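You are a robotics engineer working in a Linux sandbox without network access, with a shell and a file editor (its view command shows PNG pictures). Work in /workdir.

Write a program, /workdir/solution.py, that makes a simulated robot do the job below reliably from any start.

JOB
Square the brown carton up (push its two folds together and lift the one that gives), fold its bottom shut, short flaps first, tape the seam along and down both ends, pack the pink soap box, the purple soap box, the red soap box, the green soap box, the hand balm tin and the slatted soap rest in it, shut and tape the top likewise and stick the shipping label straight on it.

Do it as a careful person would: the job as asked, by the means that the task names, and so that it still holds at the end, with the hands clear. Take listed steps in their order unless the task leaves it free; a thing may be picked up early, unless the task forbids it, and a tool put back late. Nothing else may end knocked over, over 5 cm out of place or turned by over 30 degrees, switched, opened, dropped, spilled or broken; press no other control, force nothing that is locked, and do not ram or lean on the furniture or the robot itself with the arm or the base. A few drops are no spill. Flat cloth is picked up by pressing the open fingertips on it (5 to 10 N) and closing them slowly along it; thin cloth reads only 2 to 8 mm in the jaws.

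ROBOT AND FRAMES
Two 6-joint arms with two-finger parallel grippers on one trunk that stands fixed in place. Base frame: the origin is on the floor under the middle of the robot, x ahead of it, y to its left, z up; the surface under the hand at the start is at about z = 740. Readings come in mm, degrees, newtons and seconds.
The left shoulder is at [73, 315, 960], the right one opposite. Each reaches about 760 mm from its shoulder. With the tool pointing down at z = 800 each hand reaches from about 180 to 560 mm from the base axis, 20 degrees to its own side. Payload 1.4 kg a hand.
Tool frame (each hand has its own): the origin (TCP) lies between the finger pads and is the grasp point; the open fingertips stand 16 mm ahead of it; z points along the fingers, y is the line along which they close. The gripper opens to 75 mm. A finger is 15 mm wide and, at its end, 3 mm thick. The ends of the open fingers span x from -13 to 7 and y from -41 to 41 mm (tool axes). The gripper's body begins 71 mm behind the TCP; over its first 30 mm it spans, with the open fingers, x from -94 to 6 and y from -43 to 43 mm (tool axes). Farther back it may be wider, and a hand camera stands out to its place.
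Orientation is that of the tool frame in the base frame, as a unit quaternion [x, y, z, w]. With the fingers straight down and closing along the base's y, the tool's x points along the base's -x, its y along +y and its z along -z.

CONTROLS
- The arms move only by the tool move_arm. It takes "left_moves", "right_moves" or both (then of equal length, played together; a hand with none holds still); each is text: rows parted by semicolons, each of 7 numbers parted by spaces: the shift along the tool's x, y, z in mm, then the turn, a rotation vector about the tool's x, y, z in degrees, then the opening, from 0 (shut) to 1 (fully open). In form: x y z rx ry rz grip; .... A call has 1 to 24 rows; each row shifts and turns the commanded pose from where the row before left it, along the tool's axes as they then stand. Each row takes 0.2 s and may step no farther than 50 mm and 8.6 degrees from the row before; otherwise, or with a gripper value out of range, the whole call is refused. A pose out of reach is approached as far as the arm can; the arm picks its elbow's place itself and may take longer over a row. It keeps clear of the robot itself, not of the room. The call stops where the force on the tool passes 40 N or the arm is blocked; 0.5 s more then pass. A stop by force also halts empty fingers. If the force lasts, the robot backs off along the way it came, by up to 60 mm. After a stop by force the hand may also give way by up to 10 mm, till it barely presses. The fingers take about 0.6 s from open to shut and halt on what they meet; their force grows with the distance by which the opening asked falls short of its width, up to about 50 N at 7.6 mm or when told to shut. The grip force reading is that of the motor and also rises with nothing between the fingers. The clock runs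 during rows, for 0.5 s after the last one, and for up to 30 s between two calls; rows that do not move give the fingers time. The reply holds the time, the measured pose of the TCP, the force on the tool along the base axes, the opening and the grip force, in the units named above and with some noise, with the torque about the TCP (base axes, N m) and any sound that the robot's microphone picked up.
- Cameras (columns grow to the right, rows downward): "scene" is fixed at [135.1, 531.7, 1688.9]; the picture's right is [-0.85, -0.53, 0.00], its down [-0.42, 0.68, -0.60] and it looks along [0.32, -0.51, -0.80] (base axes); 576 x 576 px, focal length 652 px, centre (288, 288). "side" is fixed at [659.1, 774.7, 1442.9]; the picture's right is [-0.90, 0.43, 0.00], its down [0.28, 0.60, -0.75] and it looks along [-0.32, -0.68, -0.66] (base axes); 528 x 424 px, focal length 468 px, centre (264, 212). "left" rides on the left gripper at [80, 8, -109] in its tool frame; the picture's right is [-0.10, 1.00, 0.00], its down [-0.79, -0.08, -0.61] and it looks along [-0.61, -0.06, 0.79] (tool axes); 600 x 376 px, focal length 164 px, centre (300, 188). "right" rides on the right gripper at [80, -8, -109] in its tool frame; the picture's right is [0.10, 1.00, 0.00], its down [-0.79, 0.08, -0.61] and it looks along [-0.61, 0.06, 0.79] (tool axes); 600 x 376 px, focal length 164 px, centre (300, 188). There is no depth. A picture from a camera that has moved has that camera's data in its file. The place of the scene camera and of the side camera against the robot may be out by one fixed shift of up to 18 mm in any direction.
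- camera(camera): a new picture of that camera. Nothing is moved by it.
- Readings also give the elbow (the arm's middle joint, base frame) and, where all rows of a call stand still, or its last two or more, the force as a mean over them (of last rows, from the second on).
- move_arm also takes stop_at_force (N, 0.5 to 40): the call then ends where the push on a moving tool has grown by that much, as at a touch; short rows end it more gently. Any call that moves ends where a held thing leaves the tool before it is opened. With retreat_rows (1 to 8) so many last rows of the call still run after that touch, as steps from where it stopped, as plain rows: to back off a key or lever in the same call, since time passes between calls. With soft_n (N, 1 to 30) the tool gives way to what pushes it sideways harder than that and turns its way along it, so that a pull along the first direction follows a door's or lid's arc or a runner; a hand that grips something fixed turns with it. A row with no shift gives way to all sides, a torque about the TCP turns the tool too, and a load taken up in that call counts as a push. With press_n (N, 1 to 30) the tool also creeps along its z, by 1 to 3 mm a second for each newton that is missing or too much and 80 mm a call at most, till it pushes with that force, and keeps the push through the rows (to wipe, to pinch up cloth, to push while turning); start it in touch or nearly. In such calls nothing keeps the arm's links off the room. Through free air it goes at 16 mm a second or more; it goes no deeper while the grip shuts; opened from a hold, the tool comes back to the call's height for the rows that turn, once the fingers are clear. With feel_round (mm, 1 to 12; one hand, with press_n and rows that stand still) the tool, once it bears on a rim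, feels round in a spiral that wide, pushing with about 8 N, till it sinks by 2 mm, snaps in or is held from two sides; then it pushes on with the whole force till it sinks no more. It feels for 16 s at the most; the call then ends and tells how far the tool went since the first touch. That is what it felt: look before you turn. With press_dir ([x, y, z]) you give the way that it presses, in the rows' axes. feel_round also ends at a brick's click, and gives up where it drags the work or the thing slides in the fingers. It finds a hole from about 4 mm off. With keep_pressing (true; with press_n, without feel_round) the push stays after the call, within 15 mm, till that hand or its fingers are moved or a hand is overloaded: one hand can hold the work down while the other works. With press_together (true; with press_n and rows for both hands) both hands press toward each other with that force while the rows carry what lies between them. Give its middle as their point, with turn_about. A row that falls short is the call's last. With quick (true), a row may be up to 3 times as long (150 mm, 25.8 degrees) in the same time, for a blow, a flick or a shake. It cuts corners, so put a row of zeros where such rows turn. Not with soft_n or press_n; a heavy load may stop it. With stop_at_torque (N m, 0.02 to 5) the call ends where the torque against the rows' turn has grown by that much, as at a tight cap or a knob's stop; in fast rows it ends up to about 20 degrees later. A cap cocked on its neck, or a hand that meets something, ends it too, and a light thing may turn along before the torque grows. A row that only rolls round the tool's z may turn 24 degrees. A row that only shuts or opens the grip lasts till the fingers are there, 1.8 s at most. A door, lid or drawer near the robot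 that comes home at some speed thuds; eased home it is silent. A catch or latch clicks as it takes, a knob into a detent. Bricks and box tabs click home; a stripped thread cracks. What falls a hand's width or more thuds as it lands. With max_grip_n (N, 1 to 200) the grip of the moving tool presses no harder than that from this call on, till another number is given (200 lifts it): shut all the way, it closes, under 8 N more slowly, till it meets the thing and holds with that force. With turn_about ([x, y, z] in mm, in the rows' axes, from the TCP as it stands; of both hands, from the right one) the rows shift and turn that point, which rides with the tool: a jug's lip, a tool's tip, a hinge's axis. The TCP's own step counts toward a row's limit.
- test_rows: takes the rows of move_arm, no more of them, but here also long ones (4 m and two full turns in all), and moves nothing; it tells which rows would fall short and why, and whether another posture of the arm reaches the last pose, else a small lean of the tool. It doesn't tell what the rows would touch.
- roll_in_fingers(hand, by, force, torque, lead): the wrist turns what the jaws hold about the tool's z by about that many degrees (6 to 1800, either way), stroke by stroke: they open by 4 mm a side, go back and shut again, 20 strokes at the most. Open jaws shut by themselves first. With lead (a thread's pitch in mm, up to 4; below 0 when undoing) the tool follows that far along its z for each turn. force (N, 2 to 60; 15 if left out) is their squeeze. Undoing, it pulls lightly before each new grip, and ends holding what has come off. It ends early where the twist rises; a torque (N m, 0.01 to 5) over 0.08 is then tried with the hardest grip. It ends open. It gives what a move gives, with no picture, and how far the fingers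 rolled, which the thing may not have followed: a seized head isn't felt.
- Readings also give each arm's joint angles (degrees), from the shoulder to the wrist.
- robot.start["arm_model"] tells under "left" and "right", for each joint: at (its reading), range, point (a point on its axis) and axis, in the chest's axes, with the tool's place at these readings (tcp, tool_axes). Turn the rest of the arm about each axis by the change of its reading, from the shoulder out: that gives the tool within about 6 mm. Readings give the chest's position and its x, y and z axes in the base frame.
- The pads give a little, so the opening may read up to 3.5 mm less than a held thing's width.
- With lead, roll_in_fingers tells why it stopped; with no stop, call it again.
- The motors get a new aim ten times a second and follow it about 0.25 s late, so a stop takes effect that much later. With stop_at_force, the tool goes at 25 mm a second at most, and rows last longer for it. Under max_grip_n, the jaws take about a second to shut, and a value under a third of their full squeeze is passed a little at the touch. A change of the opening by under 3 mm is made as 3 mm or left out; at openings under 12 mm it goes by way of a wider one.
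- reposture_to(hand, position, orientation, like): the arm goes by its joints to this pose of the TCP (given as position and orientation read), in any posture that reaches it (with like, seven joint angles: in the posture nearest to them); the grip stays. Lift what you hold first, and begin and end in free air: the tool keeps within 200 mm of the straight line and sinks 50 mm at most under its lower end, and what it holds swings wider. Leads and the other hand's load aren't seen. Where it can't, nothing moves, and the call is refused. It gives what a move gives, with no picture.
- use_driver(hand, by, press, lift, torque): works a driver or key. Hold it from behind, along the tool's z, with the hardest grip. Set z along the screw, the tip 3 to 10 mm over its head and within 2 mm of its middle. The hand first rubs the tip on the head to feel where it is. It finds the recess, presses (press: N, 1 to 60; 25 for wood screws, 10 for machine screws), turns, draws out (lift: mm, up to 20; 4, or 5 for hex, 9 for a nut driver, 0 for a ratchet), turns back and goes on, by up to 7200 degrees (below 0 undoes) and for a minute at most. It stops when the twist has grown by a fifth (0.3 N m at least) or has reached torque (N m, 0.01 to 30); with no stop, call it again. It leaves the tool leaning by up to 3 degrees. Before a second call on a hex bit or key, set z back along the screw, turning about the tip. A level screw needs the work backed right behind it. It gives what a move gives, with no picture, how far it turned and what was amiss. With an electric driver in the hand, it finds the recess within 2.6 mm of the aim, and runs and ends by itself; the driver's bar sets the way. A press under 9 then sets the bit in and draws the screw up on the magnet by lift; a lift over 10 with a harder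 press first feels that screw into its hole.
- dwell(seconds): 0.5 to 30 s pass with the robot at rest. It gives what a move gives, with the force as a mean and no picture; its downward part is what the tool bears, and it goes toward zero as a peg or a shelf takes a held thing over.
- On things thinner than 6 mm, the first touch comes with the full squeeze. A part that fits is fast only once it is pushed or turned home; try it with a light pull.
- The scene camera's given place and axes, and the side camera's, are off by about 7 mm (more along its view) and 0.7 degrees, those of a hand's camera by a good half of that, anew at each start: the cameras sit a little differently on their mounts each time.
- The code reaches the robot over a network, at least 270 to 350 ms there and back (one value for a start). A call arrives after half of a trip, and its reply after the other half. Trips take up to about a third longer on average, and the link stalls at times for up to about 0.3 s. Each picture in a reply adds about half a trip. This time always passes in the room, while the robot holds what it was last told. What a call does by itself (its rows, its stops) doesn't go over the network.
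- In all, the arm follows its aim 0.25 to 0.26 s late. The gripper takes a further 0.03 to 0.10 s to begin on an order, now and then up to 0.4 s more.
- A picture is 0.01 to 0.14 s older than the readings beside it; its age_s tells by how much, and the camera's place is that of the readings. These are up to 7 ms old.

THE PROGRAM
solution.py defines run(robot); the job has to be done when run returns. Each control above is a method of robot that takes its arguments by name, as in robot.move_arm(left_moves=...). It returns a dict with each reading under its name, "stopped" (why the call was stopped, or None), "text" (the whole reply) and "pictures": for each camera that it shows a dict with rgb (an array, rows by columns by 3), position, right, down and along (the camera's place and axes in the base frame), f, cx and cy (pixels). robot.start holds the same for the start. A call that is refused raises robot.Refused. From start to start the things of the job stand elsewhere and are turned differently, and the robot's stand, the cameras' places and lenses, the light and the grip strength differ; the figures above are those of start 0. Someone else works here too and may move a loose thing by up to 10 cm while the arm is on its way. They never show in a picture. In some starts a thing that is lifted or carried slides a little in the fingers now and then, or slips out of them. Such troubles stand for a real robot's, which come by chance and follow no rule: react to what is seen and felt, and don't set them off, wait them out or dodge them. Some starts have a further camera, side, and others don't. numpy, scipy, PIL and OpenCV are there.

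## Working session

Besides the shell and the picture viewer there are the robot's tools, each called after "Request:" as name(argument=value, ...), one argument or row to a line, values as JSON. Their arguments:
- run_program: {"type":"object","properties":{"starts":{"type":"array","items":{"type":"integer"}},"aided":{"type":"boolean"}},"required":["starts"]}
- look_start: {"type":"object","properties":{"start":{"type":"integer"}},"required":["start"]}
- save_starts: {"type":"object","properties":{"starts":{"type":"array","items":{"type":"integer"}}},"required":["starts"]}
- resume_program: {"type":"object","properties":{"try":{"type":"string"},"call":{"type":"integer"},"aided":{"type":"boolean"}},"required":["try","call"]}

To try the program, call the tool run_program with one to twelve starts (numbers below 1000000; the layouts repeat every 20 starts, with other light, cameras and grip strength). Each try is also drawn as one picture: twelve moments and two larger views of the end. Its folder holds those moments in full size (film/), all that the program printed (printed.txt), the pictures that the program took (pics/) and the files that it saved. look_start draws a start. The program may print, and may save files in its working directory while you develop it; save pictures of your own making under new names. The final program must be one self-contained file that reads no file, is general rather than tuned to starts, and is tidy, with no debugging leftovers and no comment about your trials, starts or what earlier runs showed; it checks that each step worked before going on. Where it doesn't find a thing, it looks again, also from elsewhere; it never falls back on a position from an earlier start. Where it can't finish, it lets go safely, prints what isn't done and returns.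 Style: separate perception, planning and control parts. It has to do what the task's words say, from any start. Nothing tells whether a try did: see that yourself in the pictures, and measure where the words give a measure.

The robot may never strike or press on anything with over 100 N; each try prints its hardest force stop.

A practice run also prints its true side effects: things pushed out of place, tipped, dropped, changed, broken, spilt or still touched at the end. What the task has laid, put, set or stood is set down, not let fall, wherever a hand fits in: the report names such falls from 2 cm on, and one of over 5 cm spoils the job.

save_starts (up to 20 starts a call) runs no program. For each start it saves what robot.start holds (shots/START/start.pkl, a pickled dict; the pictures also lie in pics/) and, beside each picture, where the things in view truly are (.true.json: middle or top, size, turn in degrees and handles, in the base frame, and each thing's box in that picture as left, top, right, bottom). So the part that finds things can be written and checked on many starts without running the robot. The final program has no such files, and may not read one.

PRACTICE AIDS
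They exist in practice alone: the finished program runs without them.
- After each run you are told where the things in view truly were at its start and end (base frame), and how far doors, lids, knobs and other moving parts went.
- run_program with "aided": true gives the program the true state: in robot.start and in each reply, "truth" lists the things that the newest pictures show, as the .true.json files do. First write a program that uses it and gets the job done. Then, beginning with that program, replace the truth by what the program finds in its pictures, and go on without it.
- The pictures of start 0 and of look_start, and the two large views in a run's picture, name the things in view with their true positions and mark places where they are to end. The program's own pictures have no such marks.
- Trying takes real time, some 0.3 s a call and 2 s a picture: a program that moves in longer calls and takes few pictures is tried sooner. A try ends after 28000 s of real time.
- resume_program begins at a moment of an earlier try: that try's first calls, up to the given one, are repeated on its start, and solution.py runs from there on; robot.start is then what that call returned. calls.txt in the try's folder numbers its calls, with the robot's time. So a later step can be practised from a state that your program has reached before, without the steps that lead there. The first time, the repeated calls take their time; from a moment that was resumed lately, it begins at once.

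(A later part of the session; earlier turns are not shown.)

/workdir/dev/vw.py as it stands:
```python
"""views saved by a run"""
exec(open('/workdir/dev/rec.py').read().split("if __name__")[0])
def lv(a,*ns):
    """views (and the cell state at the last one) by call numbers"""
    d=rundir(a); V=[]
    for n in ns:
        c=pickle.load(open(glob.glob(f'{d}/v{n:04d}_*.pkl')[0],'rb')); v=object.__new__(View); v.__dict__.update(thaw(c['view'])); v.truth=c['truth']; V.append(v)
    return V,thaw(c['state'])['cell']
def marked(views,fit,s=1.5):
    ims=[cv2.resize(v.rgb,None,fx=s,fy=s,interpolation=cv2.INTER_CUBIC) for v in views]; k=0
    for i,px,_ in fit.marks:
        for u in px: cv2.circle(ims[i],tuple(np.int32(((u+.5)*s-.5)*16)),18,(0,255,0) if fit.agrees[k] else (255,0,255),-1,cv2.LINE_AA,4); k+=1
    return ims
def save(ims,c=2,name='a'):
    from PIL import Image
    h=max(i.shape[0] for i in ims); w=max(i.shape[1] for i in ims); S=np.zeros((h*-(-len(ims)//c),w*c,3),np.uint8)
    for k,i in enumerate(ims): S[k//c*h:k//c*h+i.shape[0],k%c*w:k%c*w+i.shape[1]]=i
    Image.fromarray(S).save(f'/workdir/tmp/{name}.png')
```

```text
start 511: the program ran to its end; ended at 1154 s after 548 calls; force stops 0; side effects: none; picture: runs/100_start511/film.png
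truly, at the start (base frame, mm): brown carton middle [448.0, 121.0, 742.0], turned -101.0 degrees; pink soap box middle [396.0, 411.0, 766.0], turned -92.0 degrees; brown carton inside top [404.0, 129.0, 823.0], turned -101.0 degrees; purple soap box middle [388.0, 321.0, 766.0], turned -94.0 degrees; red soap box middle [508.0, 401.0, 766.0], turned -96.0 degrees; green soap box middle [500.0, 311.0, 766.0], turned -98.0 degrees; hand balm tin middle [608.0, 394.0, 763.0], turned -95.0 degrees; slatted soap rest middle [616.0, 301.0, 760.0], turned -5.0 degrees; shipping label middle [589.0, -420.0, 826.0], turned -83.0 degrees; brown carton back bottom flap middle [327.0, -18.0, 751.0], turned to 0.0 degrees (shut 90.0, open 0.0); brown carton back wall middle [416.0, -36.0, 751.0], turned to 178.0 degrees (shut 90.0, open 0.0); brown carton front bottom flap middle [359.0, 139.0, 742.0], turned to 0.0 degrees (shut 90.0, open 0.0); brown carton left bottom flap middle [369.0, 168.0, 748.0], turned to 0.0 degrees (shut 90.0, open 0.0); brown carton left wall middle [454.0, 150.0, 748.0], turned to 2.0 degrees (shut 90.0, open 0.0); order board middle [504.0, 356.0, 745.0], turned -95.0 degrees; brown carton back top flap middle [506.0, -54.0, 751.0], turned to 0.0 degrees (shut 90.0, open 0.0)
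truly, at the end (base frame, mm): brown carton middle [491.0, -50.0, 792.0], turned -148.0 degrees; pink soap box middle [486.0, 45.0, 763.0], turned -59.0 degrees; brown carton inside top [447.0, 19.0, 748.0], turned -148.0 degrees; purple soap box middle [409.0, -13.0, 763.0], turned 120.0 degrees; red soap box middle [485.0, 42.0, 794.0], turned -59.0 degrees; green soap box middle [409.0, -13.0, 794.0], turned 121.0 degrees; hand balm tin middle [494.0, 49.0, 821.0], turned -60.0 degrees; slatted soap rest middle [409.0, -12.0, 819.0], turned -149.0 degrees; shipping label middle [426.0, 44.0, 845.0], turned -58.0 degrees; order board middle [504.0, 356.0, 745.0], turned -95.0 degrees; brown carton back wall middle [403.0, 88.0, 792.0], turned to 90.1 degrees (shut 90.0, open 0.0); brown carton back top flap middle [425.0, 53.0, 843.0], turned to 90.2 degrees (shut 90.0, open 0.0); red tape gun middle [536.0, -290.0, 780.0], turned 7.0 degrees; packing tool board middle [547.0, -363.0, 745.0], turned -83.0 degrees; brown carton right top flap middle [387.0, -20.0, 839.0], turned to 90.0 degrees (shut 90.0, open 0.0); brown carton right wall middle [352.0, -41.0, 792.0], turned to 89.9 degrees (shut 90.0, open 0.0)
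truly, parts that move: brown carton back bottom flap turns from 90 (shut) to 0 (open) degrees: 0 at the start, -13.8 to 90.3 on the way, 90 at the end; brown carton back wall turns from 90 (shut) to 0 (open) degrees: 178 at the start, 45 to 178 on the way, 90.1 at the end; brown carton front bottom flap turns from 90 (shut) to 0 (open) degrees: 0 at the start, -3.5 to 90.3 on the way, 90 at the end; brown carton left bottom flap turns from 90 (shut) to 0 (open) degrees: 0 at the start, 0 to 154.9 on the way, 89.7 at the end; brown carton left wall turns from 90 (shut) to 0 (open) degrees: 2 at the start, 2 to 135 on the way, 89.9 at the end; brown carton back top flap turns from 90 (shut) to 0 (open) degrees: 0 at the start, -0.5 to 90.3 on the way, 90.2 at the end; brown carton right wall turns from 90 (shut) to 0 (open) degrees: 2 at the start, 2 to 135 on the way, 89.9 at the end; brown carton right top flap turns from 90 (shut) to 0 (open) degrees: -0 at the start, -0.8 to 95.5 on the way, 90 at the end
pack the pink soap box: the pink soap box has been moved
The carton is packed, taped and labelled.

start 513: the program ran to its end; ended at 1133 s after 530 calls; force stops 0; side effects: none; picture: runs/100_start513/film.png
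truly, at the start (base frame, mm): brown carton middle [399.0, 60.0, 742.0], turned -95.0 degrees; pink soap box middle [349.0, 326.0, 766.0], turned -78.0 degrees; brown carton inside top [355.0, 64.0, 823.0], turned -95.0 degrees; purple soap box middle [362.0, 237.0, 766.0], turned -80.0 degrees; red soap box middle [461.0, 343.0, 766.0], turned -82.0 degrees; green soap box middle [474.0, 254.0, 766.0], turned -84.0 degrees; hand balm tin middle [559.0, 360.0, 763.0], turned -81.0 degrees; slatted soap rest middle [589.0, 271.0, 760.0], turned 9.0 degrees; shipping label middle [509.0, -478.0, 826.0], turned -80.0 degrees; brown carton back bottom flap middle [295.0, -91.0, 751.0], turned to 0.0 degrees (shut 90.0, open 0.0); brown carton front bottom flap middle [308.0, 68.0, 742.0], turned to 0.0 degrees (shut 90.0, open 0.0); brown carton left bottom flap middle [314.0, 98.0, 748.0], turned to 0.0 degrees (shut 90.0, open 0.0); brown carton back wall middle [386.0, -99.0, 751.0], turned to 178.0 degrees (shut 90.0, open 0.0); brown carton left wall middle [401.0, 90.0, 748.0], turned to 2.0 degrees (shut 90.0, open 0.0); brown carton back top flap middle [477.0, -107.0, 751.0], turned to 0.0 degrees (shut 90.0, open 0.0); brown carton front top flap middle [490.0, 53.0, 742.0], turned to 0.0 degrees (shut 90.0, open 0.0)
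truly, at the end (base frame, mm): brown carton middle [466.0, -70.0, 792.0], turned -152.0 degrees; pink soap box middle [462.0, 27.0, 763.0], turned -64.0 degrees; purple soap box middle [387.0, -21.0, 763.0], turned 117.0 degrees; red soap box middle [466.0, 26.0, 794.0], turned -64.0 degrees; green soap box middle [389.0, -23.0, 794.0], turned 117.0 degrees; hand balm tin middle [474.0, 29.0, 821.0], turned -49.0 degrees; slatted soap rest middle [390.0, -24.0, 819.0], turned -153.0 degrees; shipping label middle [409.0, 24.0, 845.0], turned -63.0 degrees; red tape gun middle [452.0, -352.0, 780.0], turned 10.0 degrees; packing tool board middle [464.0, -423.0, 745.0], turned -80.0 degrees; order board middle [467.0, 298.0, 745.0], turned -81.0 degrees; label feeder middle [534.0, -474.0, 788.0], turned -80.0 degrees; brown carton back wall middle [388.0, 74.0, 792.0], turned to 90.1 degrees (shut 90.0, open 0.0); brown carton right top flap middle [364.0, -31.0, 839.0], turned to 89.9 degrees (shut 90.0, open 0.0); brown carton back top flap middle [407.0, 39.0, 843.0], turned to 90.2 degrees (shut 90.0, open 0.0); brown carton right wall middle [328.0, -51.0, 792.0], turned to 89.9 degrees (shut 90.0, open 0.0)
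truly, parts that move: brown carton back bottom flap turns from 90 (shut) to 0 (open) degrees: 0 at the start, -19.7 to 90.4 on the way, 90 at the end; brown carton front bottom flap turns from 90 (shut) to 0 (open) degrees: 0 at the start, -0.7 to 90.3 on the way, 90 at the end; brown carton left bottom flap turns from 90 (shut) to 0 (open) degrees: 0 at the start, 0 to 152.5 on the way, 89.7 at the end; brown carton back wall turns from 90 (shut) to 0 (open) degrees: 178 at the start, 45 to 178 on the way, 90.1 at the end; brown carton left wall turns from 90 (shut) to 0 (open) degrees: 2 at the start, 2 to 135 on the way, 89.9 at the end; brown carton back top flap turns from 90 (shut) to 0 (open) degrees: 0 at the start, 0 to 90.3 on the way, 90.2 at the end; brown carton front top flap turns from 90 (shut) to 0 (open) degrees: 0 at the start, -1.9 to 90.3 on the way, 90.2 at the end; brown carton right wall turns from 90 (shut) to 0 (open) degrees: 2 at the start, 2 to 135 on the way, 89.9 at the end
The carton is packed, taped and labelled.

start 514: the program ran to its end; ended at 1157 s after 541 calls; force stops 0; side effects: none; picture: runs/100_start514/film.png
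truly, at the start (base frame, mm): brown carton middle [303.0, 6.0, 742.0], turned -93.0 degrees; pink soap box middle [346.0, 417.0, 766.0], turned -175.0 degrees; brown carton inside top [258.0, 8.0, 823.0], turned -93.0 degrees; purple soap box middle [256.0, 414.0, 766.0], turned -177.0 degrees; red soap box middle [349.0, 304.0, 766.0], turned -179.0 degrees; green soap box middle [259.0, 301.0, 766.0], turned 179.0 degrees; hand balm tin middle [354.0, 204.0, 763.0], turned -178.0 degrees; slatted soap rest middle [262.0, 186.0, 760.0], turned -88.0 degrees; shipping label middle [373.0, -521.0, 826.0], turned -101.0 degrees; order board middle [304.0, 303.0, 745.0], turned -178.0 degrees; brown carton left wall middle [304.0, 36.0, 748.0], turned to 2.0 degrees (shut 90.0, open 0.0); brown carton left bottom flap middle [217.0, 40.0, 748.0], turned to 0.0 degrees (shut 90.0, open 0.0); brown carton front bottom flap middle [212.0, 11.0, 742.0], turned to 0.0 degrees (shut 90.0, open 0.0); brown carton back wall middle [294.0, -154.0, 751.0], turned to 178.0 degrees (shut 90.0, open 0.0); brown carton back bottom flap middle [203.0, -149.0, 751.0], turned to 0.0 degrees (shut 90.0, open 0.0); brown carton left top flap middle [392.0, 31.0, 748.0], turned to 0.0 degrees (shut 90.0, open 0.0)
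truly, at the end (base frame, mm): brown carton middle [487.0, -81.0, 792.0], turned -147.0 degrees; pink soap box middle [479.0, 14.0, 763.0], turned 122.0 degrees; brown carton inside top [442.0, -12.0, 748.0], turned -147.0 degrees; purple soap box middle [407.0, -39.0, 763.0], turned -58.0 degrees; red soap box middle [483.0, 14.0, 794.0], turned -59.0 degrees; green soap box middle [405.0, -37.0, 794.0], turned -59.0 degrees; hand balm tin middle [490.0, 23.0, 821.0], turned -133.0 degrees; shipping label middle [457.0, -40.0, 845.0], turned -59.0 degrees; red tape gun middle [363.0, -376.0, 780.0], turned -9.0 degrees; order board middle [304.0, 303.0, 745.0], turned -178.0 degrees; packing tool board middle [350.0, -454.0, 745.0], turned -101.0 degrees; label feeder middle [398.0, -526.0, 788.0], turned -101.0 degrees; brown carton right top flap middle [382.0, -51.0, 839.0], turned to 90.0 degrees (shut 90.0, open 0.0); brown carton right wall middle [348.0, -73.0, 792.0], turned to 89.9 degrees (shut 90.0, open 0.0); brown carton back wall middle [397.0, 57.0, 792.0], turned to 90.1 degrees (shut 90.0, open 0.0); brown carton front top flap middle [465.0, -46.0, 843.0], turned to 90.3 degrees (shut 90.0, open 0.0)
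truly, parts that move: brown carton left wall turns from 90 (shut) to 0 (open) degrees: 2 at the start, 2 to 135 on the way, 89.9 at the end; brown carton left bottom flap turns from 90 (shut) to 0 (open) degrees: 0 at the start, 0 to 150.9 on the way, 89.7 at the end; brown carton front bottom flap turns from 90 (shut) to 0 (open) degrees: 0 at the start, -0.9 to 90.4 on the way, 90 at the end; brown carton back wall turns from 90 (shut) to 0 (open) degrees: 178 at the start, 45 to 178 on the way, 90.1 at the end; brown carton back bottom flap turns from 90 (shut) to 0 (open) degrees: 0 at the start, -18.2 to 90.4 on the way, 90 at the end; brown carton left top flap turns from 90 (shut) to 0 (open) degrees: 0 at the start, 0 to 92.9 on the way, 90 at the end; brown carton front top flap turns from 90 (shut) to 0 (open) degrees: 0 at the start, -6.4 to 90.3 on the way, 90.3 at the end; brown carton back top flap turns from 90 (shut) to 0 (open) degrees: 0 at the start, -0.3 to 90.3 on the way, 90.2 at the end
The carton is packed, taped and labelled.

start 516: the program ran to its end; ended at 1436 s after 668 calls; force stops 0; side effects: none; picture: runs/100_start516/film.png
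truly, at the start (base frame, mm): brown carton middle [315.0, 25.0, 742.0], turned -93.0 degrees; pink soap box middle [281.0, 357.0, 766.0], turned -102.0 degrees; brown carton inside top [271.0, 27.0, 823.0], turned -93.0 degrees; purple soap box middle [258.0, 270.0, 766.0], turned -104.0 degrees; red soap box middle [390.0, 328.0, 766.0], turned -106.0 degrees; green soap box middle [367.0, 241.0, 766.0], turned -108.0 degrees; hand balm tin middle [487.0, 304.0, 763.0], turned -105.0 degrees; slatted soap rest middle [478.0, 211.0, 760.0], turned -15.0 degrees; shipping label middle [374.0, -492.0, 826.0], turned -97.0 degrees; brown carton front bottom flap middle [224.0, 29.0, 742.0], turned to 0.0 degrees (shut 90.0, open 0.0); brown carton left bottom flap middle [229.0, 59.0, 748.0], turned to 0.0 degrees (shut 90.0, open 0.0); brown carton left wall middle [317.0, 55.0, 748.0], turned to 2.0 degrees (shut 90.0, open 0.0); brown carton back bottom flap middle [216.0, -131.0, 751.0], turned to 0.0 degrees (shut 90.0, open 0.0); brown carton back wall middle [307.0, -135.0, 751.0], turned to 178.0 degrees (shut 90.0, open 0.0); order board middle [378.0, 284.0, 745.0], turned -105.0 degrees; brown carton front top flap middle [406.0, 20.0, 742.0], turned to 0.0 degrees (shut 90.0, open 0.0)
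truly, at the end (base frame, mm): brown carton middle [454.0, -79.0, 792.0], turned -153.0 degrees; pink soap box middle [464.0, 14.0, 763.0], turned -65.0 degrees; brown carton inside top [417.0, -6.0, 748.0], turned -153.0 degrees; purple soap box middle [382.0, -31.0, 763.0], turned 116.0 degrees; red soap box middle [462.0, 14.0, 794.0], turned -65.0 degrees; green soap box middle [382.0, -32.0, 794.0], turned 116.0 degrees; hand balm tin middle [473.0, 20.0, 821.0], turned -65.0 degrees; slatted soap rest middle [381.0, -31.0, 819.0], turned -154.0 degrees; shipping label middle [405.0, 15.0, 845.0], turned -65.0 degrees; red tape gun middle [233.0, -399.0, 780.0], turned -107.0 degrees; packing tool board middle [348.0, -426.0, 745.0], turned -97.0 degrees; label feeder middle [400.0, -495.0, 788.0], turned -97.0 degrees; brown carton right wall middle [317.0, -56.0, 792.0], turned to 89.9 degrees (shut 90.0, open 0.0); order board middle [378.0, 284.0, 745.0], turned -105.0 degrees; brown carton right top flap middle [354.0, -38.0, 839.0], turned to 90.0 degrees (shut 90.0, open 0.0); brown carton front top flap middle [436.0, -43.0, 843.0], turned to 90.2 degrees (shut 90.0, open 0.0)
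truly, parts that move: brown carton front bottom flap turns from 90 (shut) to 0 (open) degrees: 0 at the start, -1.5 to 90.4 on the way, 90 at the end; brown carton left bottom flap turns from 90 (shut) to 0 (open) degrees: 0 at the start, 0 to 154.4 on the way, 89.7 at the end; brown carton left wall turns from 90 (shut) to 0 (open) degrees: 2 at the start, 2 to 135 on the way, 89.9 at the end; brown carton back bottom flap turns from 90 (shut) to 0 (open) degrees: 0 at the start, -13.7 to 90.4 on the way, 90 at the end; brown carton back wall turns from 90 (shut) to 0 (open) degrees: 178 at the start, 45 to 178 on the way, 90.1 at the end; brown carton front top flap turns from 90 (shut) to 0 (open) degrees: 0 at the start, -4.9 to 90.3 on the way, 90.2 at the end; brown carton left top flap turns from 90 (shut) to 0 (open) degrees: 0 at the start, 0 to 90.4 on the way, 90 at the end; brown carton back top flap turns from 90 (shut) to 0 (open) degrees: 0 at the start, -0.6 to 90.3 on the way, 90.2 at the end
tape seam: a move ended early (stopped in row 8 (right hand): the held thing left the tool; the commanded pose is now the measured one)
The gun slipped out of the fingers.
tape seam: the gun has been moved
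return gun: the right hand can't reach that far
return gun: the right hand can't reach that far
return gun: the right hand can't reach that far
return gun: the right hand can't reach that far
return gun: the right hand can't reach that far
return gun: the right hand can't reach that far
return gun: the fingers came down on something
Not done: return gun

start 517: the program ran to its end; ended at 1356 s after 641 calls; force stops 0; side effects: none; picture: runs/100_start517/film.png
truly, at the start (base frame, mm): brown carton middle [288.0, 27.0, 742.0], turned -96.0 degrees; pink soap box middle [263.0, 332.0, 766.0], turned -85.0 degrees; brown carton inside top [244.0, 32.0, 823.0], turned -96.0 degrees; purple soap box middle [266.0, 242.0, 766.0], turned -87.0 degrees; red soap box middle [375.0, 336.0, 766.0], turned -89.0 degrees; green soap box middle [379.0, 246.0, 766.0], turned -91.0 degrees; hand balm tin middle [475.0, 343.0, 763.0], turned -88.0 degrees; slatted soap rest middle [495.0, 251.0, 760.0], turned 2.0 degrees; shipping label middle [399.0, -460.0, 826.0], turned -100.0 degrees; brown carton back wall middle [271.0, -132.0, 751.0], turned to 178.0 degrees (shut 90.0, open 0.0); brown carton left wall middle [291.0, 57.0, 748.0], turned to 2.0 degrees (shut 90.0, open 0.0); brown carton front bottom flap middle [197.0, 37.0, 742.0], turned to 0.0 degrees (shut 90.0, open 0.0); brown carton back bottom flap middle [180.0, -122.0, 751.0], turned to 0.0 degrees (shut 90.0, open 0.0); brown carton left bottom flap middle [204.0, 67.0, 748.0], turned to 0.0 degrees (shut 90.0, open 0.0); brown carton front top flap middle [379.0, 18.0, 742.0], turned to 0.0 degrees (shut 90.0, open 0.0); brown carton back top flap middle [362.0, -141.0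, 751.0], turned to 0.0 degrees (shut 90.0, open 0.0)
truly, at the end (base frame, mm): brown carton middle [479.0, -87.0, 792.0], turned -153.0 degrees; pink soap box middle [486.0, 5.0, 763.0], turned -65.0 degrees; purple soap box middle [406.0, -41.0, 763.0], turned 115.0 degrees; red soap box middle [485.0, 6.0, 794.0], turned -65.0 degrees; green soap box middle [406.0, -42.0, 794.0], turned 115.0 degrees; hand balm tin middle [496.0, 12.0, 821.0], turned -51.0 degrees; slatted soap rest middle [401.0, -44.0, 819.0], turned -154.0 degrees; shipping label middle [425.0, 10.0, 845.0], turned -64.0 degrees; red tape gun middle [239.0, -422.0, 780.0], turned -86.0 degrees; packing tool board middle [375.0, -393.0, 745.0], turned -100.0 degrees; label feeder middle [425.0, -464.0, 788.0], turned -100.0 degrees; order board middle [377.0, 291.0, 745.0], turned -88.0 degrees; brown carton right wall middle [342.0, -64.0, 792.0], turned to 89.9 degrees (shut 90.0, open 0.0); brown carton right top flap middle [379.0, -46.0, 839.0], turned to 90.0 degrees (shut 90.0, open 0.0); brown carton front top flap middle [461.0, -51.0, 843.0], turned to 90.2 degrees (shut 90.0, open 0.0); brown carton back wall middle [405.0, 59.0, 792.0], turned to 90.1 degrees (shut 90.0, open 0.0)
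truly, parts that move: brown carton back wall turns from 90 (shut) to 0 (open) degrees: 178 at the start, 45 to 178 on the way, 90.1 at the end; brown carton left wall turns from 90 (shut) to 0 (open) degrees: 2 at the start, 2 to 135 on the way, 89.9 at the end; brown carton front bottom flap turns from 90 (shut) to 0 (open) degrees: 0 at the start, -0.8 to 90.4 on the way, 90 at the end; brown carton back bottom flap turns from 90 (shut) to 0 (open) degrees: 0 at the start, -14.1 to 90.4 on the way, 90 at the end; brown carton left bottom flap turns from 90 (shut) to 0 (open) degrees: 0 at the start, 0 to 156.4 on the way, 89.7 at the end; brown carton front top flap turns from 90 (shut) to 0 (open) degrees: 0 at the start, -5.4 to 90.3 on the way, 90.2 at the end; brown carton back top flap turns from 90 (shut) to 0 (open) degrees: 0 at the start, 0 to 90.3 on the way, 90.3 at the end; brown carton right top flap turns from 90 (shut) to 0 (open) degrees: -0 at the start, -0 to 92.8 on the way, 90 at the end
return gun: a move ended early (stopped in row 7 (right hand): the held thing left the tool; the commanded pose is now the measured one)
The gun slipped out of the fingers.
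return gun: the right hand can't reach that far
return gun: the right hand can't reach that far
return gun: the right hand can't reach that far
return gun: the right hand can't reach that far
return gun: the right hand can't reach that far
return gun: the right hand can't reach that far
Not done: return gun

start 518: the program ran to its end; ended at 1169 s after 567 calls; force stops 0; side effects: none; picture: runs/100_start518/film.png
truly, at the start (base frame, mm): brown carton middle [391.0, 17.0, 742.0], turned -89.0 degrees; pink soap box middle [394.0, 388.0, 766.0], turned -93.0 degrees; brown carton inside top [346.0, 16.0, 823.0], turned -89.0 degrees; purple soap box middle [384.0, 299.0, 766.0], turned -95.0 degrees; red soap box middle [506.0, 375.0, 766.0], turned -97.0 degrees; green soap box middle [496.0, 286.0, 766.0], turned -99.0 degrees; hand balm tin middle [606.0, 366.0, 763.0], turned -96.0 degrees; slatted soap rest middle [611.0, 273.0, 760.0], turned -6.0 degrees; shipping label middle [503.0, -480.0, 826.0], turned -82.0 degrees; brown carton front bottom flap middle [299.0, 15.0, 742.0], turned to 0.0 degrees (shut 90.0, open 0.0); brown carton left bottom flap middle [303.0, 45.0, 748.0], turned to 0.0 degrees (shut 90.0, open 0.0); brown carton back bottom flap middle [302.0, -145.0, 751.0], turned to 0.0 degrees (shut 90.0, open 0.0); brown carton left wall middle [390.0, 47.0, 748.0], turned to 2.0 degrees (shut 90.0, open 0.0); brown carton back wall middle [393.0, -143.0, 751.0], turned to 178.0 degrees (shut 90.0, open 0.0); brown carton left top flap middle [477.0, 48.0, 748.0], turned to 0.0 degrees (shut 90.0, open 0.0); brown carton front top flap middle [482.0, 18.0, 742.0], turned to 0.0 degrees (shut 90.0, open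 0.0)
truly, at the end (base frame, mm): brown carton middle [462.0, -86.0, 792.0], turned -153.0 degrees; pink soap box middle [386.0, -40.0, 763.0], turned 115.0 degrees; purple soap box middle [470.0, 8.0, 763.0], turned -65.0 degrees; red soap box middle [387.0, -41.0, 794.0], turned 115.0 degrees; green soap box middle [472.0, 10.0, 794.0], turned -65.0 degrees; hand balm tin middle [377.0, -45.0, 821.0], turned 115.0 degrees; slatted soap rest middle [460.0, 3.0, 819.0], turned 27.0 degrees; shipping label middle [408.0, 13.0, 845.0], turned -64.0 degrees; red tape gun middle [446.0, -350.0, 780.0], turned 7.0 degrees; packing tool board middle [460.0, -423.0, 745.0], turned -82.0 degrees; order board middle [501.0, 330.0, 745.0], turned -96.0 degrees; label feeder middle [529.0, -476.0, 788.0], turned -83.0 degrees; brown carton right top flap middle [362.0, -45.0, 839.0], turned to 89.9 degrees (shut 90.0, open 0.0); brown carton right wall middle [325.0, -63.0, 792.0], turned to 89.9 degrees (shut 90.0, open 0.0); brown carton back wall middle [389.0, 61.0, 792.0], turned to 90.1 degrees (shut 90.0, open 0.0); brown carton front top flap middle [444.0, -49.0, 843.0], turned to 90.2 degrees (shut 90.0, open 0.0)
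truly, parts that move: brown carton front bottom flap turns from 90 (shut) to 0 (open) degrees: 0 at the start, -2.3 to 90.4 on the way, 90 at the end; brown carton left bottom flap turns from 90 (shut) to 0 (open) degrees: 0 at the start, 0 to 161.1 on the way, 89.7 at the end; brown carton back bottom flap turns from 90 (shut) to 0 (open) degrees: 0 at the start, -9.1 to 90.3 on the way, 90 at the end; brown carton left wall turns from 90 (shut) to 0 (open) degrees: 2 at the start, 2 to 135 on the way, 89.9 at the end; brown carton back wall turns from 90 (shut) to 0 (open) degrees: 178 at the start, 45 to 178 on the way, 90.1 at the end; brown carton left top flap turns from 90 (shut) to 0 (open) degrees: 0 at the start, 0 to 90 on the way, 89.9 at the end; brown carton front top flap turns from 90 (shut) to 0 (open) degrees: 0 at the start, -6.1 to 90.3 on the way, 90.2 at the end; brown carton back top flap turns from 90 (shut) to 0 (open) degrees: 0 at the start, -0.5 to 90.3 on the way, 90.2 at the end
pack the red soap box: a move ended early (stopped in row 3 (left hand): the held thing left the tool; the commanded pose is now the measured one)
The red soap box slipped out of the fingers.
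pack the green soap box: a move ended early (stopped in row 3 (left hand): the held thing left the tool; the commanded pose is now the measured one)
The green soap box slipped out of the fingers.
The carton is packed, taped and labelled.
```

```bash
cd /workdir; sed -n 1,250p src/k_steps.py
```

```text
def take_gun(cell, hold):
    arms, cell.sought = cell.arms, ["gun"]
    near = (cell.room.poses["gun"] @ hold).shifted(50 * Z)
    cell.travel("right", near.shifted(60 * Z), 65)
    cell.confirm("gun", cell.finder("gun"), ["right"])
    gun = cell.room.poses["gun"]
    lower_fingers(arms, "right", gun @ hold, 45)
    cell.pinch("right", "gun's handle", HANDLE_WIDTH - 4.5, HANDLE_WIDTH + 2)
    hold = Pose(gun.inv().apply(arms.pose("right").p) * (1, 0, 1), hold.R)
    cell.hold("right", "gun", hold)
    arms.go("right", [with_gun(gun.shifted(up * Z), hold) for up in (0, 30, GUN_LIFT)], step=22)


def lower_fingers(arms, hand, grasp, height):
    """Lowers open fingers round a thing, making up for what the soft arm misses just above it."""
    arms.go(hand, grasp.shifted(height * Z), step=20)
    aim = grasp.shifted(grasp.p + height * Z - arms.pose(hand).p)
    arms.go(hand, [aim.shifted(height * Z), aim], stop_at_force=10)
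    if arms.pose(hand).p[2] > grasp.p[2] + 7:
        raise Trouble("the fingers came down on something")


def bring_gun(cell, gun):
    cell.travel("right", gun @ cell.holds["right"][1])


def lay_gun(cell, gun):
    arms, (_, hold) = cell.arms, cell.holds["right"]
    bring_gun(cell, gun.shifted(GUN_LIFT * Z))
    arms.go("right", with_gun(gun.shifted(15 * Z), hold), step=25)
    arms.go("right", [with_gun(gun, hold), gun @ hold], step=7)
    cell.release("right", 65, gun)
    arms.go("right", (gun @ hold).shifted(110 * Z))
    cell.confirm("gun", cell.finder("gun"), ["right"])


def swing_gun(cell, place):
    """Carries the gun to another place on its board."""
    take_gun(cell, CARRY_HOLD)
    bring_gun(cell, head_up(cell.room.poses["gun"]))
    bring_gun(cell, head_up(place))
    lay_gun(cell, place)


def fetch_gun(cell):
    """Lays the gun crosswise on its board, where the hand can take it head down."""
    swing_gun(cell, cell.plan.regrasp_place())


def return_gun(cell):
    if apart(cell.room.poses["gun"], cell.gun_home) > 25:
        swing_gun(cell, cell.gun_home)


TAIL = 43.0  # how far the tape goes down each end


class Roller:
    """Leads the gun's roller over the carton, and steers it back whenever it has left the seam.
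    A point of its way is (y, height over the top, tilt, push along the seam, push upward)."""

    def __init__(self, cell):
        self.cell, self.aside, self.higher = cell, 0.0, 0.0

    def run(self, *way, step=8.0):
        """Gives the y and the height that the roller has got to."""
        arms, carton, (_, hold) = self.cell.arms, self.cell.carton, self.cell.holds["right"]
        aims = [with_gun(gun_on(carton, y, height + self.higher, tilt, self.aside), hold, carton.place.R @ (0, *push))
                for y, height, tilt, *push in way]
        arms.go("right", aims, step=step, turn=4)
        astray, y, height = (carton.place.inv() @ arms.pose("right") @ hold.inv()).apply(ROLLER)
        self.aside = float(np.clip(self.aside - 0.7 * astray, -15, 15))
        log_gun(self.cell, np.array(way[-1]))  #DEV
        return y, height - carton.top

    def hover(self, y, height):
        self.higher += height - self.run((y, height, 0, 0, 0), step=20)[1]

    def urge(self, point, nudge, arrived):
        """Runs to the point, and on by nudges (y, height) till the roller, which trails far behind, has arrived."""
        for count in range(5):
            if arrived(*self.run(vec(*point) + count * vec(*nudge, 0, 0, 0))):
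                return
        raise Trouble("the roller is stuck")


def hold_flaps_shut(cell):
    carton = cell.carton
    cell.travel("left", astride_seam(carton, 90), 72)
    cell.arms.go("left", [astride_seam(carton, *press) for press in ((50, 0), (25, 10), (0, 18))], step=10)
    cell.arms.go("left", astride_seam(carton, 0, 24), 35)
    log("   holds at", carton.place.inv().apply(cell.arms.pose("left")(7, 0, FINGERTIP)) - carton.top * Z); truth(cell, "shut")  #DEV


def start_tape(arms, roller):
    """Presses the tape's end on the wall and rolls upward, till the tape is heard coming off the roll."""
    for push in (6.5, 8.5, 10.5):
        roller.hover(-150, -TAIL)
        roller.run((-150, -TAIL, 0, 0, 0), (-129, -TAIL, 0, 0, 0), (-129, -TAIL, 0, push, 0))
        arms.heard.clear()
        roller.run((-129, -23, 0, push - 0.5, 2), (-129, -15, 0, 5, 2), step=6)
        if arms.heard[-1:] == ["rip"]:
            return
        roller.run((-150, -15, 0, 0, 0))
    raise Trouble("the tape doesn't stick")


def tape_over_top(cell, roller):
    """Round the first edge and along the seam. The left hand makes way once the tape holds the flaps."""
    arms, carton = cell.arms, cell.carton
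    roller.run((-129, -3, 0, 2.5, 2), (-128, 8, 0, 1.2, 2))
    roller.urge((-125, 18, 0, 1, 2), (0, 6), lambda y, height: height > 13)
    roller.urge((-104, 15, 0, 1.5, -3), (8, 1), lambda y, height: y > -108)
    roller.run((-90, 14, 0, 1.5, -8), (-65, 14, 1, 1.5, -8), step=10)
    roller.urge((-34, 14, 3, 1.5, -8), (8, 0), lambda y, height: y > -45)
    arms.go("left", [astride_seam(carton, 0), astride_seam(carton, 30)], step=15)
    arms.go("left", beside_seam(carton, 30), 0)
    arms.go("left", [beside_seam(carton, 0), beside_seam(carton, 0, 22)], step=10)
    for y, tilt in ((5, 17), (45, 30), (90, 42)):
        roller.run((y, 14, tilt, 1.5, -8), step=12)


def tape_down_end(arms, roller):
    """Round the last edge and down the wall, with the gun tilted so far that its blade stays clear."""
    roller.higher = 0.0
    roller.urge((122, 13, 43, 1.5, -3), (7, 0), lambda y, height: y > 127 or height < 3)
    _, height = roller.run((126, -6, 45, 0, -2), (118, -18, 49, -3, -2))
    if height > -5 or "snap" in arms.heard:
        raise Trouble("the tape didn't get round the last edge")
    roller.higher = max(0.0, -19 - height)
    arms.heard.clear()
    roller.urge((115, -TAIL, 50, -5, -1.5), (0, -4), lambda y, height: height < 4 - TAIL)
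    if height > 10 - TAIL and ("snap" in arms.heard or "rip" not in arms.heard):
        raise Trouble("the tape didn't go down the end in one strip")


def cut_tape(arms, roller):
    """Tips the gun back till its blade meets the wall, and takes it away."""
    for tilt, push in ((36, 4), (29, 5), (22, 6)):
        if arms.heard[-1:] != ["snap"]:
            roller.run((115, -TAIL - 2, tilt, -push, 0))
    roller.run((150, -TAIL, 25, 0, 0), step=25)


def sight_gun(cell):
    """Holds the gun up at the start of the seam, and sees with the other hand how it sits in the fingers."""
    arms, (_, hold) = cell.arms, cell.holds["right"]
    for _ in range(2):
        gun = gun_on(cell.carton, -154, 42, 0)
        bring_gun(cell, gun)
        cell.travel("left", cell.plan.look_pose("left", gun(170, 0, 0), 290, 15, cell.balls("right"),
                                                80 - cell.carton.place.yaw, 75), 0)
        (view,) = cell.confirm("carton", cell.note_standing, ["left"])
        seen, sure = find_held_gun(view, arms.pose("right") @ hold.inv(), hold.p, cell.carton)
        log_gun(cell, f"seen {cell.carton.place.shifted(Z * cell.carton.top).inv().apply(seen.apply(ROLLER))} sure {sure:.2f}")  #DEV
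        if sure < 0.25:
            raise Trouble("the gun can't be made out in the fingers")
        hold = seen.inv() @ arms.pose("right")
        cell.hold("right", "gun", hold)
        if apart(seen, gun) < 30:
            return


def run_tape(cell):
    arms, roller = cell.arms, Roller(cell)
    take_gun(cell, TAPING_HOLD)
    sight_gun(cell)
    hold_flaps_shut(cell)
    start_tape(arms, roller)
    arms.heard.clear()
    tape_over_top(cell, roller)
    tape_down_end(arms, roller)
    cut_tape(arms, roller)
    cell.carton.taped = True
    arms.go("left", [beside_seam(cell.carton, 0), beside_seam(cell.carton, 45)], step=25)
    cell.set_standing(cell.carton.at(flaps=SHUT))
    cell.park("left")
    roller.run((152, 55, 25, 0, 0), (45, 60, 15, 0, 0), (-154, 48, 0, 0, 0), step=30)
    lay_gun(cell, cell.room.poses["gun"])


def tape_seam(cell):
    """Runs one strip of tape up one end, along the seam and down the other end, while the left hand holds the flaps."""
    if not cell.carton.taped:
        run_tape(cell)
    views = cell.look_at_carton()
    log("   tape", np.round(tape_contrast(views, cell.carton) * 100))  #DEV
    if min(cell.carton.flaps[:2]) < 72 or tape_contrast(views, cell.carton).min() < 0.15:
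        cell.carton.taped = False
        raise Trouble("the tape doesn't cover the seam")


def roll_over(cell, turned):
    """Clamps the carton between two fingertips and rolls it a quarter turn, so that it stands like turned."""
    def clamp(axes, gap=0.0, force=0.0, **pace):
        cell.arms.move({hand: [clamping(hand, axis, gap, force) for axis in axes] for hand in HANDS}, **pace)

    turned = turned.at(cell.plan.turning_place(cell.carton, turned))
    log("   turning place", fp(turned.place))  #DEV
    for hand in HANDS:
        cell.travel(hand, clamping(hand, quarter_turn(cell.carton, turned)[0].shifted(40 * Z), 50), 0)
    cell.confirm("carton", cell.note_standing, HANDS)
    way = quarter_turn(cell.carton, turned)
    unturned = cell.carton.at(turned.place @ Pose(Y * (70 - cell.carton.hangs_from[0])))
    cell.carton_may_be = [turned, unturned]
    clamp(way[:1], gap=20)
    for force in (0, 8):
        clamp(way[:1], force=force, step=10)
    log("   clamped", *[way[0].inv().apply(cell.arms.tip(hand)) for hand in HANDS]); truth(cell, "clamped")  #DEV
    clamp(way[1:-1], force=8, step=11)
    log("   turned", *[way[-1].inv().apply(cell.arms.tip(hand)) for hand in HANDS]); truth(cell, "turned")  #DEV
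    clamp(way[-1:], force=8, step=6)
    for gap in (3, 25):
        clamp(way[-1:], gap, step=10)
    clamp([way[-1].shifted(40 * Z)], 50)
    cell.set_standing(turned)
    cell.look_at_carton(unturned)
    if type(cell.carton) is not type(turned):
        raise Trouble("the carton didn't roll over")


def turn_on_end(cell):
    if cell.carton.on_flaps:
        roll_over(cell, CartonOnEnd(Pose()))


def turn_top_up(cell):
    if isinstance(cell.carton, CartonOnEnd):
        roll_over(cell, Carton(Pose(), on_flaps=False))


def move_to_fold(cell):
    goal = cell.plan.folding_place(cell.carton)
    log("   folding place", fp(goal))  #DEV
    carry(cell, goal)
    let_go_of_flap(cell, "left", near_flap_pinch(cell.carton, 0))
    cell.look_at_carton()


def find_goods(cell):
    board = cell.room.poses["goods board"]
    cell.park("right")
    views = [cell.look(board(x, 0, BOARD), ["left"], 300, 75)[0] for x in (-80, 80)]
    cell.room.remove("goods")
    for name in sorted(GOODS, key=lambda name: "red" not in name):  # in bright light, red could pass for pink
        cell.room.poses[name] = board.shifted(BOARD * Z)
        if not cell.finder(name)(views, 160):
            cell.look_for_thing(name)
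```

```bash
cd /workdir; sed -n 136,186p src/g_poses.py; sed -n 255,367p src/g_poses.py; sed -n 428,520p src/g_poses.py; ls runs/100_start516 runs/100_start516/film; cat dev/replay.py
```

```text
# The right hand's two holds on the gun's handle: the one that reaches it where it is kept, and the one for taping.
CARRY_HOLD = Pose((20, 0, -4), DOWN)
TAPING_HOLD = Pose((45, 0, -4), rot(Y, -15) @ np.diag([1.0, -1, -1]))
GUN_LIFT = 165.0
GUN_BALLS = np.array([(-45, 0, 0, 18), (-15, 0, 0, 18), (232, -31, 0, 30), (205, -15, 0, 34), (130, 25, 0, 36)]
                     + [(*(ROLL[:2] + 34 * vec(cos(a), sin(a))), z, 20) for a in range(0, 360, 45) for z in (-9, 9)])


def with_gun(gun, hold, push=(0, 0, 0)):
    """What the right hand aims at to hold the gun in this pose, with the roller pushing."""
    return under_load("right", gun @ hold, (GUN_WEIGHT * Z, gun.apply(GUN_MASS_CENTRE)), (vec(*push), gun.apply(ROLLER)))


def head_up(gun):
    """The gun lifted from where it lies, so that its head passes over the feeder even if it droops from the fingers."""
    return gun.shifted(GUN_LIFT * Z) @ Pose((0, 0, 0), rot(Y, -35))


def gun_on(carton, y, height, tilt, x=0.0):
    """The gun head down, its roller across the seam at y and this high over the top, its handle tilted forward."""
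    R = carton.place.R @ rot(X, -tilt) @ np.c_[-Z, -Y, -X]
    return Pose(carton.place(x, y, carton.top + height) - R @ ROLLER, R)


def clamping(hand, axis, gap=0.0, force=0.0):
    """The shut fingers on this hand's long wall, where the x axis of axis passes through the carton."""
    R = rot(X, -40) @ rot(Z, 180) if hand == "left" else np.eye(3)
    R = R @ rot(Y, 45) @ TOOL_AT_ZERO @ rot(Z, -80 * SIDE[hand])
    point = axis(SIDE[hand] * (HALF_WIDTH + CARD / 2 + gap), 0, 0)
    return under_load(hand, tip_pose(point, axis.R @ R, PUSH_TIP), (-SIDE[hand] * force * axis.R[:, 0], point))


def quarter_turn(carton, turned):
    """The way of the clamping axis that rolls the carton over its far lower edge. The carton hinges freely on the
    fingertips, so they take it where it will hang nearly as it is to stand, lift it past the tipping point
    and set it down."""
    y, z = carton.hangs_from
    ahead = y + carton.ends[0]
    start = carton.place @ Pose((0, y, z))
    top = turned.place @ Pose((0, 70, math.hypot(ahead, z) + 13))
    end = turned.place @ Pose((0, turned.ends[1] - z, ahead + 1))
    return [start, start.toward(top, 0.15).shifted(8 * Z), top, top.toward(end, 0.8), end]


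def beside_wall(carton, hand, gap, height):
    """The shut fingers at this hand's long wall, where a push turns the carton to the left."""
    point = carton.place(SIDE[hand] * (HALF_WIDTH + 12 + gap), 30 + 50 * SIDE[hand], height)
    return tip_pose(point, rot(Z, heading(point - arm_base(hand))) @ rot(Y, -18) @ DOWN, PUSH_TIP)


class Planner:
    """Picks places and holds that leave the joints and the other things the most room.
    A move is (hand, pose, opening) and maybe the balls of what the hand holds."""

    def __init__(self, arms, room):
        self.arms, self.room = arms, room

    def ease(self, moves, obstacles, floor=-np.inf, sweep=()):
        """1 where there is ample room for all moves and for the balls of sweep, below 0 where there is none."""
        worst = min(1.0, obstacles.gap(sweep) / 15) if len(sweep) else 1.0
        for hand, pose, opening, *held in moves:
            if worst <= floor:
                break
            worst = min(worst, self.arms[hand].margin(pose) / 12)
            if worst > floor:
                worst = min(worst, obstacles.gap(np.vstack([arm_balls(hand, pose, opening), placed(pose, held)])) / 20)
        return worst

    def best(self, options, moves, but=("carton",), cost=lambda option: 0.0, sweep=lambda option: ()):
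        """The option whose ease is greatest once its cost is taken off, and that ease."""
        obstacles = self.room.obstacles("table", *but)
        chosen, merit = None, -np.inf
        for option in sorted(options, key=cost):
            if 1 - cost(option) <= merit:
                break
            rating = self.ease(moves(option), obstacles, merit + cost(option), sweep(option)) - cost(option)
            if rating > merit:
                chosen, merit = option, rating
        return chosen, merit + cost(chosen)

    def place(self, usual, span, turns, moves, sweep, step=15.0):
        """The easiest place near the usual one."""
        line = np.arange(-span, span + 0.1, step)
        options = [upright(usual.p + (x, y, 0), usual.yaw + turn) for x in line for y in line for turn in turns]
        return self.best(options, moves, sweep=sweep, cost=lambda place: apart(place, usual) / 400)[0]

    def look_pose(self, hand, target, distance, elevation, other_arm, bearing=45.0, roll=0.0):
        """A pose from which the hand's camera sees the target past the fingers, about as asked if it can."""
        def pose(option):
            aside, rise, rolled, farther = option
            facing = rot(Z, -SIDE[hand] * (bearing + aside)) @ rot(Y, min(elevation + rise, 90) - 90)
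            R = facing @ rot(Z, roll + rolled) @ rot(Y, 10) @ DOWN
            return Pose(target + facing @ Z * (distance + farther) - R @ self.arms[hand].mount.p, R)

        options = itertools.product(range(-75, 76, 15), (-20, -10, 0, 10), (-30, 0, 30), (-40, 0, 60))
        options = [option for option in options if ball_gap(placed(pose(option), (0, 0, -70, 110)), other_arm) > 20]
        option, _ = self.best(options, lambda o: [(hand, pose(o), 0)], but=(),
                              cost=lambda o: abs(o[0]) / 200 + abs(o[1]) / 80 + abs(o[2]) / 300 + abs(o[3]) / 400)
        return pose(option)

    def fold_push(self, flat):
        option, ease = self.best(itertools.product(range(-36, 37, 12), (0, 10, 20, 28)),
                                 lambda o: fold_moves(FoldPush(flat, *o)),
                                 cost=lambda o: abs(o[0]) / 200 + abs(o[1] - 15) / 150)
        return FoldPush(flat, *option), ease

    def opening_place(self, flat):
        """Where the flat carton is best opened: where it lies, if there is room at its folds and toward the robot."""
        def sweep(place):
            return placed(place, [(x, y, 5, 0) for x in (-ON_FLAPS, 0, ON_FLAPS) for y in (FOLD_LEFT, -80, FOLD_RIGHT)])

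        if flat.p[0] > 352 and abs(flat.yaw) < 20 and self.fold_push(flat)[1] > 0.1:
            return flat
        options = [upright((x, y, TABLE), yaw)
                   for x in (368, 385, 400) for y in range(-60, 181, 10) for yaw in range(-9, 7, 3)]
        return self.best(options, lambda place: fold_moves(FoldPush(place, 0, 10)), sweep=sweep,
                         cost=lambda place: apart(place, flat) / 500)[0]

    def tumble(self, tube, goal):
        """The hand and its poses for standing the tube up."""
        def poses(option):
            way = tumble_poses(option[0], tube, goal, *option[1:])
            return [way[0] @ Pose(-80 * Z), *way, way[-1] @ Pose(-80 * Z)]

        options = itertools.product(HANDS, (6, 12, 18, 24), (20, 30, 40), (-20, 0, 20))
        option, _ = self.best(options, lambda o: ((o[0], pose, 40) for pose in poses(o)),
                              cost=lambda o: o[1] / 60 + abs(o[3]) / 200)
        return option[0], poses(option)

    def taping_place(self, carton):
        return self.place(upright((415, -25, TABLE), 65), 75, range(-15, 16, 5),
                          lambda place: taping_moves(carton.at(place)), footprint)

    def folding_place(self, carton):
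        return self.place(upright((375, 0, TABLE), -12 if carton.on_flaps else -24), 75, range(-18, 25, 6),
                          lambda place: folding_moves(carton.at(place)), footprint)

    def regrasp_place(self):
        """Where on its board the gun can be laid for the hand to change its hold, out of the carton's way."""
        board = self.room.poses["tool board"]
        options = [upright(board(x, y, BOARD + GUN_HALF), yaw) @ Pose(-ROLL)
                   for x in range(-120, 121, 15) for y in range(-84, 85, 14) for yaw in range(-125, -54, 10)]

        def moves(gun):
            return (("right", (gun @ hold).shifted(up * Z), 65)
                    for up in (0, GUN_LIFT) for hold in (TAPING_HOLD, CARRY_HOLD))

        return self.best(options, moves, but=("gun", "tool board"),
                         sweep=lambda gun: np.vstack([placed(gun.shifted(up * Z), GUN_BALLS) for up in (0, 40)]),
                         cost=lambda gun: max(0, gun(-57, 0, 0)[1] + 260) / 200 + abs(gun.yaw + 90) / 200)[0]

    def turning_place(self, carton, turned):
        """Where the clamped carton is set down after a quarter turn."""
        def standing(middle):
            return turned.at(middle @ Pose(Y * (turned.ends[0] - turned.ends[1]) / 2))

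        def moves(middle):
            *_, top, _, end = quarter_turn(carton, standing(middle))
            for hand, (axis, gap) in itertools.product(HANDS, ((top, 0), (end, 0), (end.shifted(40 * Z), 50))):
                yield hand, clamping(hand, axis, gap), 0

        return standing(self.place(upright((395, 0, TABLE), 68), 75, range(-15, 16, 5), moves, footprint)).place

        return tipped(option)

    def relay_place(self, name, hold):
        """A free place on the table for a thing in this hold, from where it can be taken as packing needs."""
        turn = 180 * (abs(wrap(hold.yaw - 180)) > 90) if "tin" not in name else hold.yaw - 180
        options = [upright((x, y, TABLE), yaw - turn) for x in range(300, 541, 30) for y in range(150, 601, 30)
                   for yaw in range(-60, 61, 20)]
        return self.best(options, lambda place: (*over_item(place @ hold), *over_item(place @ holding(name, turn)[0])),
                         but=(name,), sweep=lambda place: placed(place, load_balls(name)),
                         cost=lambda place: np.linalg.norm(place.p - self.room.poses[name].p) / 1000)[0]

    def labelling(self, carton, yaws=range(120, 141, 5)):
        """To which of the yaws the carton is to be turned, on which side of the seam the label goes,
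        and the pinch's tilt and skew; and the ease of that."""
        def moves(option):
            yaw, side, tilt, skew = option
            turned = carton.at(upright(carton.place.p, yaw))
            spot = label_spot(turned, side)
            for label, depth in ((self.room.poses["feeder"], 11), (self.room.poses["feeder"], -25), (spot, 11),
                                 (spot.shifted(50 * Z), -70)):
                yield "right", label_pinch(label, tilt, skew, depth), 20
            yield "left", on_label(spot, 35, 0, 0), 0
            for hand in HANDS:
                yield hand, beside_wall(turned, hand, 10, turned.top - 25), 0

        options = itertools.product(yaws, (-1, 1), (25, 30, 35), (0, 8, 16))
        return self.best(options, moves, but=("carton", "feeder"),
                         cost=lambda o: abs(o[0] - carton.place.yaw) / 300 + (o[2] - 25) / 100 + o[3] / 100)


def sidestep(flat):
    """How far the carton is pushed to the right as it opens, to bring it to the middle of the bench."""
    return float(np.clip(flat.p[1], 50, 130))


def footprint(place, radius=143.0):
    """Balls round all that the standing carton may sweep as it turns."""
    return np.array([(*(place.p + (radius * cos(a), radius * sin(a), 3)), 0) for a in range(0, 360, 20)])


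def over_item(grasp):
    return [("left", grasp.shifted(up * Z), ITEM_OPENING) for up in (0, 60)]


def fold_moves(push):
    yield "right", push.right(FOLD_RIGHT - 9, 0), 50
    yield "right", push.right(FOLD_RIGHT, 5, SQUEEZE), 50
    yield "left", push.left(FOLD_LEFT + 9, 0, lean=8), 0
    yield "left", push.left(FOLD_LEFT - 12, 0), 0
    yield "right", push.right(*right_fold(92, 10)).shifted(-sidestep(push.place) * Y), 50


def folding_moves(carton):
    yield "right", far_flap_pinch(carton, 60), 0
    for hand in HANDS:
        for angle, gap in ((0, 40), (45, -10), (92, -5), (OVERBEND if carton.on_flaps else 92, -5)):
            yield hand, on_short_flap(carton, hand, angle, gap), 20
    yield "right", far_flap_pinch(carton, 0) @ Pose(-50 * Z), 45
    yield "right", far_flap_pinch(carton, 0), 45
    yield "left", near_flap_pinch(carton, 0) @ Pose(-50 * Z), 45
    yield "left", near_flap_pinch(carton, 0), 45
    if not carton.on_flaps:
        yield "left", across_short_flaps(carton, -50, 0, 38, (4, 4)), 0
        yield from packing_moves(carton)


def packing_moves(carton):
    for end, above in itertools.product((1, -1), (0, 70, 205)):
        yield "left", in_carton(carton, "pink soap box", end, 7, above), 66


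def taping_moves(carton):
    held = placed(TAPING_HOLD.inv(), GUN_BALLS)
    for y, height, tilt in ((-150, -42, 0), (-154, 42, 0), (122, -20, 49), (122, -46, 50), (130, 10, 43), (150, -45, 25)):
        yield "right", with_gun(gun_on(carton, y, height, tilt), TAPING_HOLD), HANDLE_WIDTH, *held
    for angle in (0, 35):
        yield "left", near_flap_pinch(carton, angle), 0
    for hand in HANDS:
        for angle, gap in ((15, 40), (55, -10), (94, -5)):
            yield hand, on_long_flap(carton, hand, angle, gap), 50
    yield "left", astride_seam(carton, 60), 68
    yield "left", astride_seam(carton, 0, 24), 35
    yield "left", beside_seam(carton, 0, 22), 0


runs/100_start516:
calls.txt
film
film.png
pics
printed.txt
solution.py

runs/100_start516/film:
00_0s.png
01_42s.png
02_105s.png
03_154s.png
04_225s.png
05_357s.png
06_488s.png
07_746s.png
08_876s.png
09_1029s.png
10_1274s.png
11_1436s.png
"""views from the pics of a final-build run"""
exec(open('/workdir/dev/vw.py').read())
import json
from PIL import Image
def pic(f):
    p=json.load(open(f[:-4]+'.json')); p={k:np.array(v,float) if isinstance(v,list) else v for k,v in p.items()}; p['rgb']=np.array(Image.open(f).convert('RGB')); return p
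def replay(a):
    d=rundir(a); cache=f'/workdir/tmp/replay_{a}.pkl'
    s=pickle.load(open('/workdir/shots/0/start.pkl','rb'))
    if os.path.exists(cache): arms,room,grey=thaw(pickle.load(open(cache,'rb')))
    else:
        arms={h:Arm(h,rpose(s,h).inv()@camera_pose(s['pictures'][h])) for h in HANDS}; room=Room(); grey=dict.fromkeys(HANDS); V=[]
        for f in [f for f in sorted(glob.glob(d+'/pics/*.png')) if '/000_' not in f][:14]:
            h=f[:-4].split('_')[-1]; V.append(View(pic(f),arms[h],0,arm_balls(other(h),parked(other(h)),0),grey[h])); grey[h]=V[-1].grey
        print(map_bench(V,arms,room)); room.remove('goods'); room.remove('carton'); pickle.dump(freeze([arms,room,grey]),open(cache,'wb'))
    def view(n,opening=0,h='left'): return View(pic(f'{d}/pics/{n:03d}_{h}.png'),arms[h],opening,np.zeros((0,4)),grey[h])
    return arms,room,view
```

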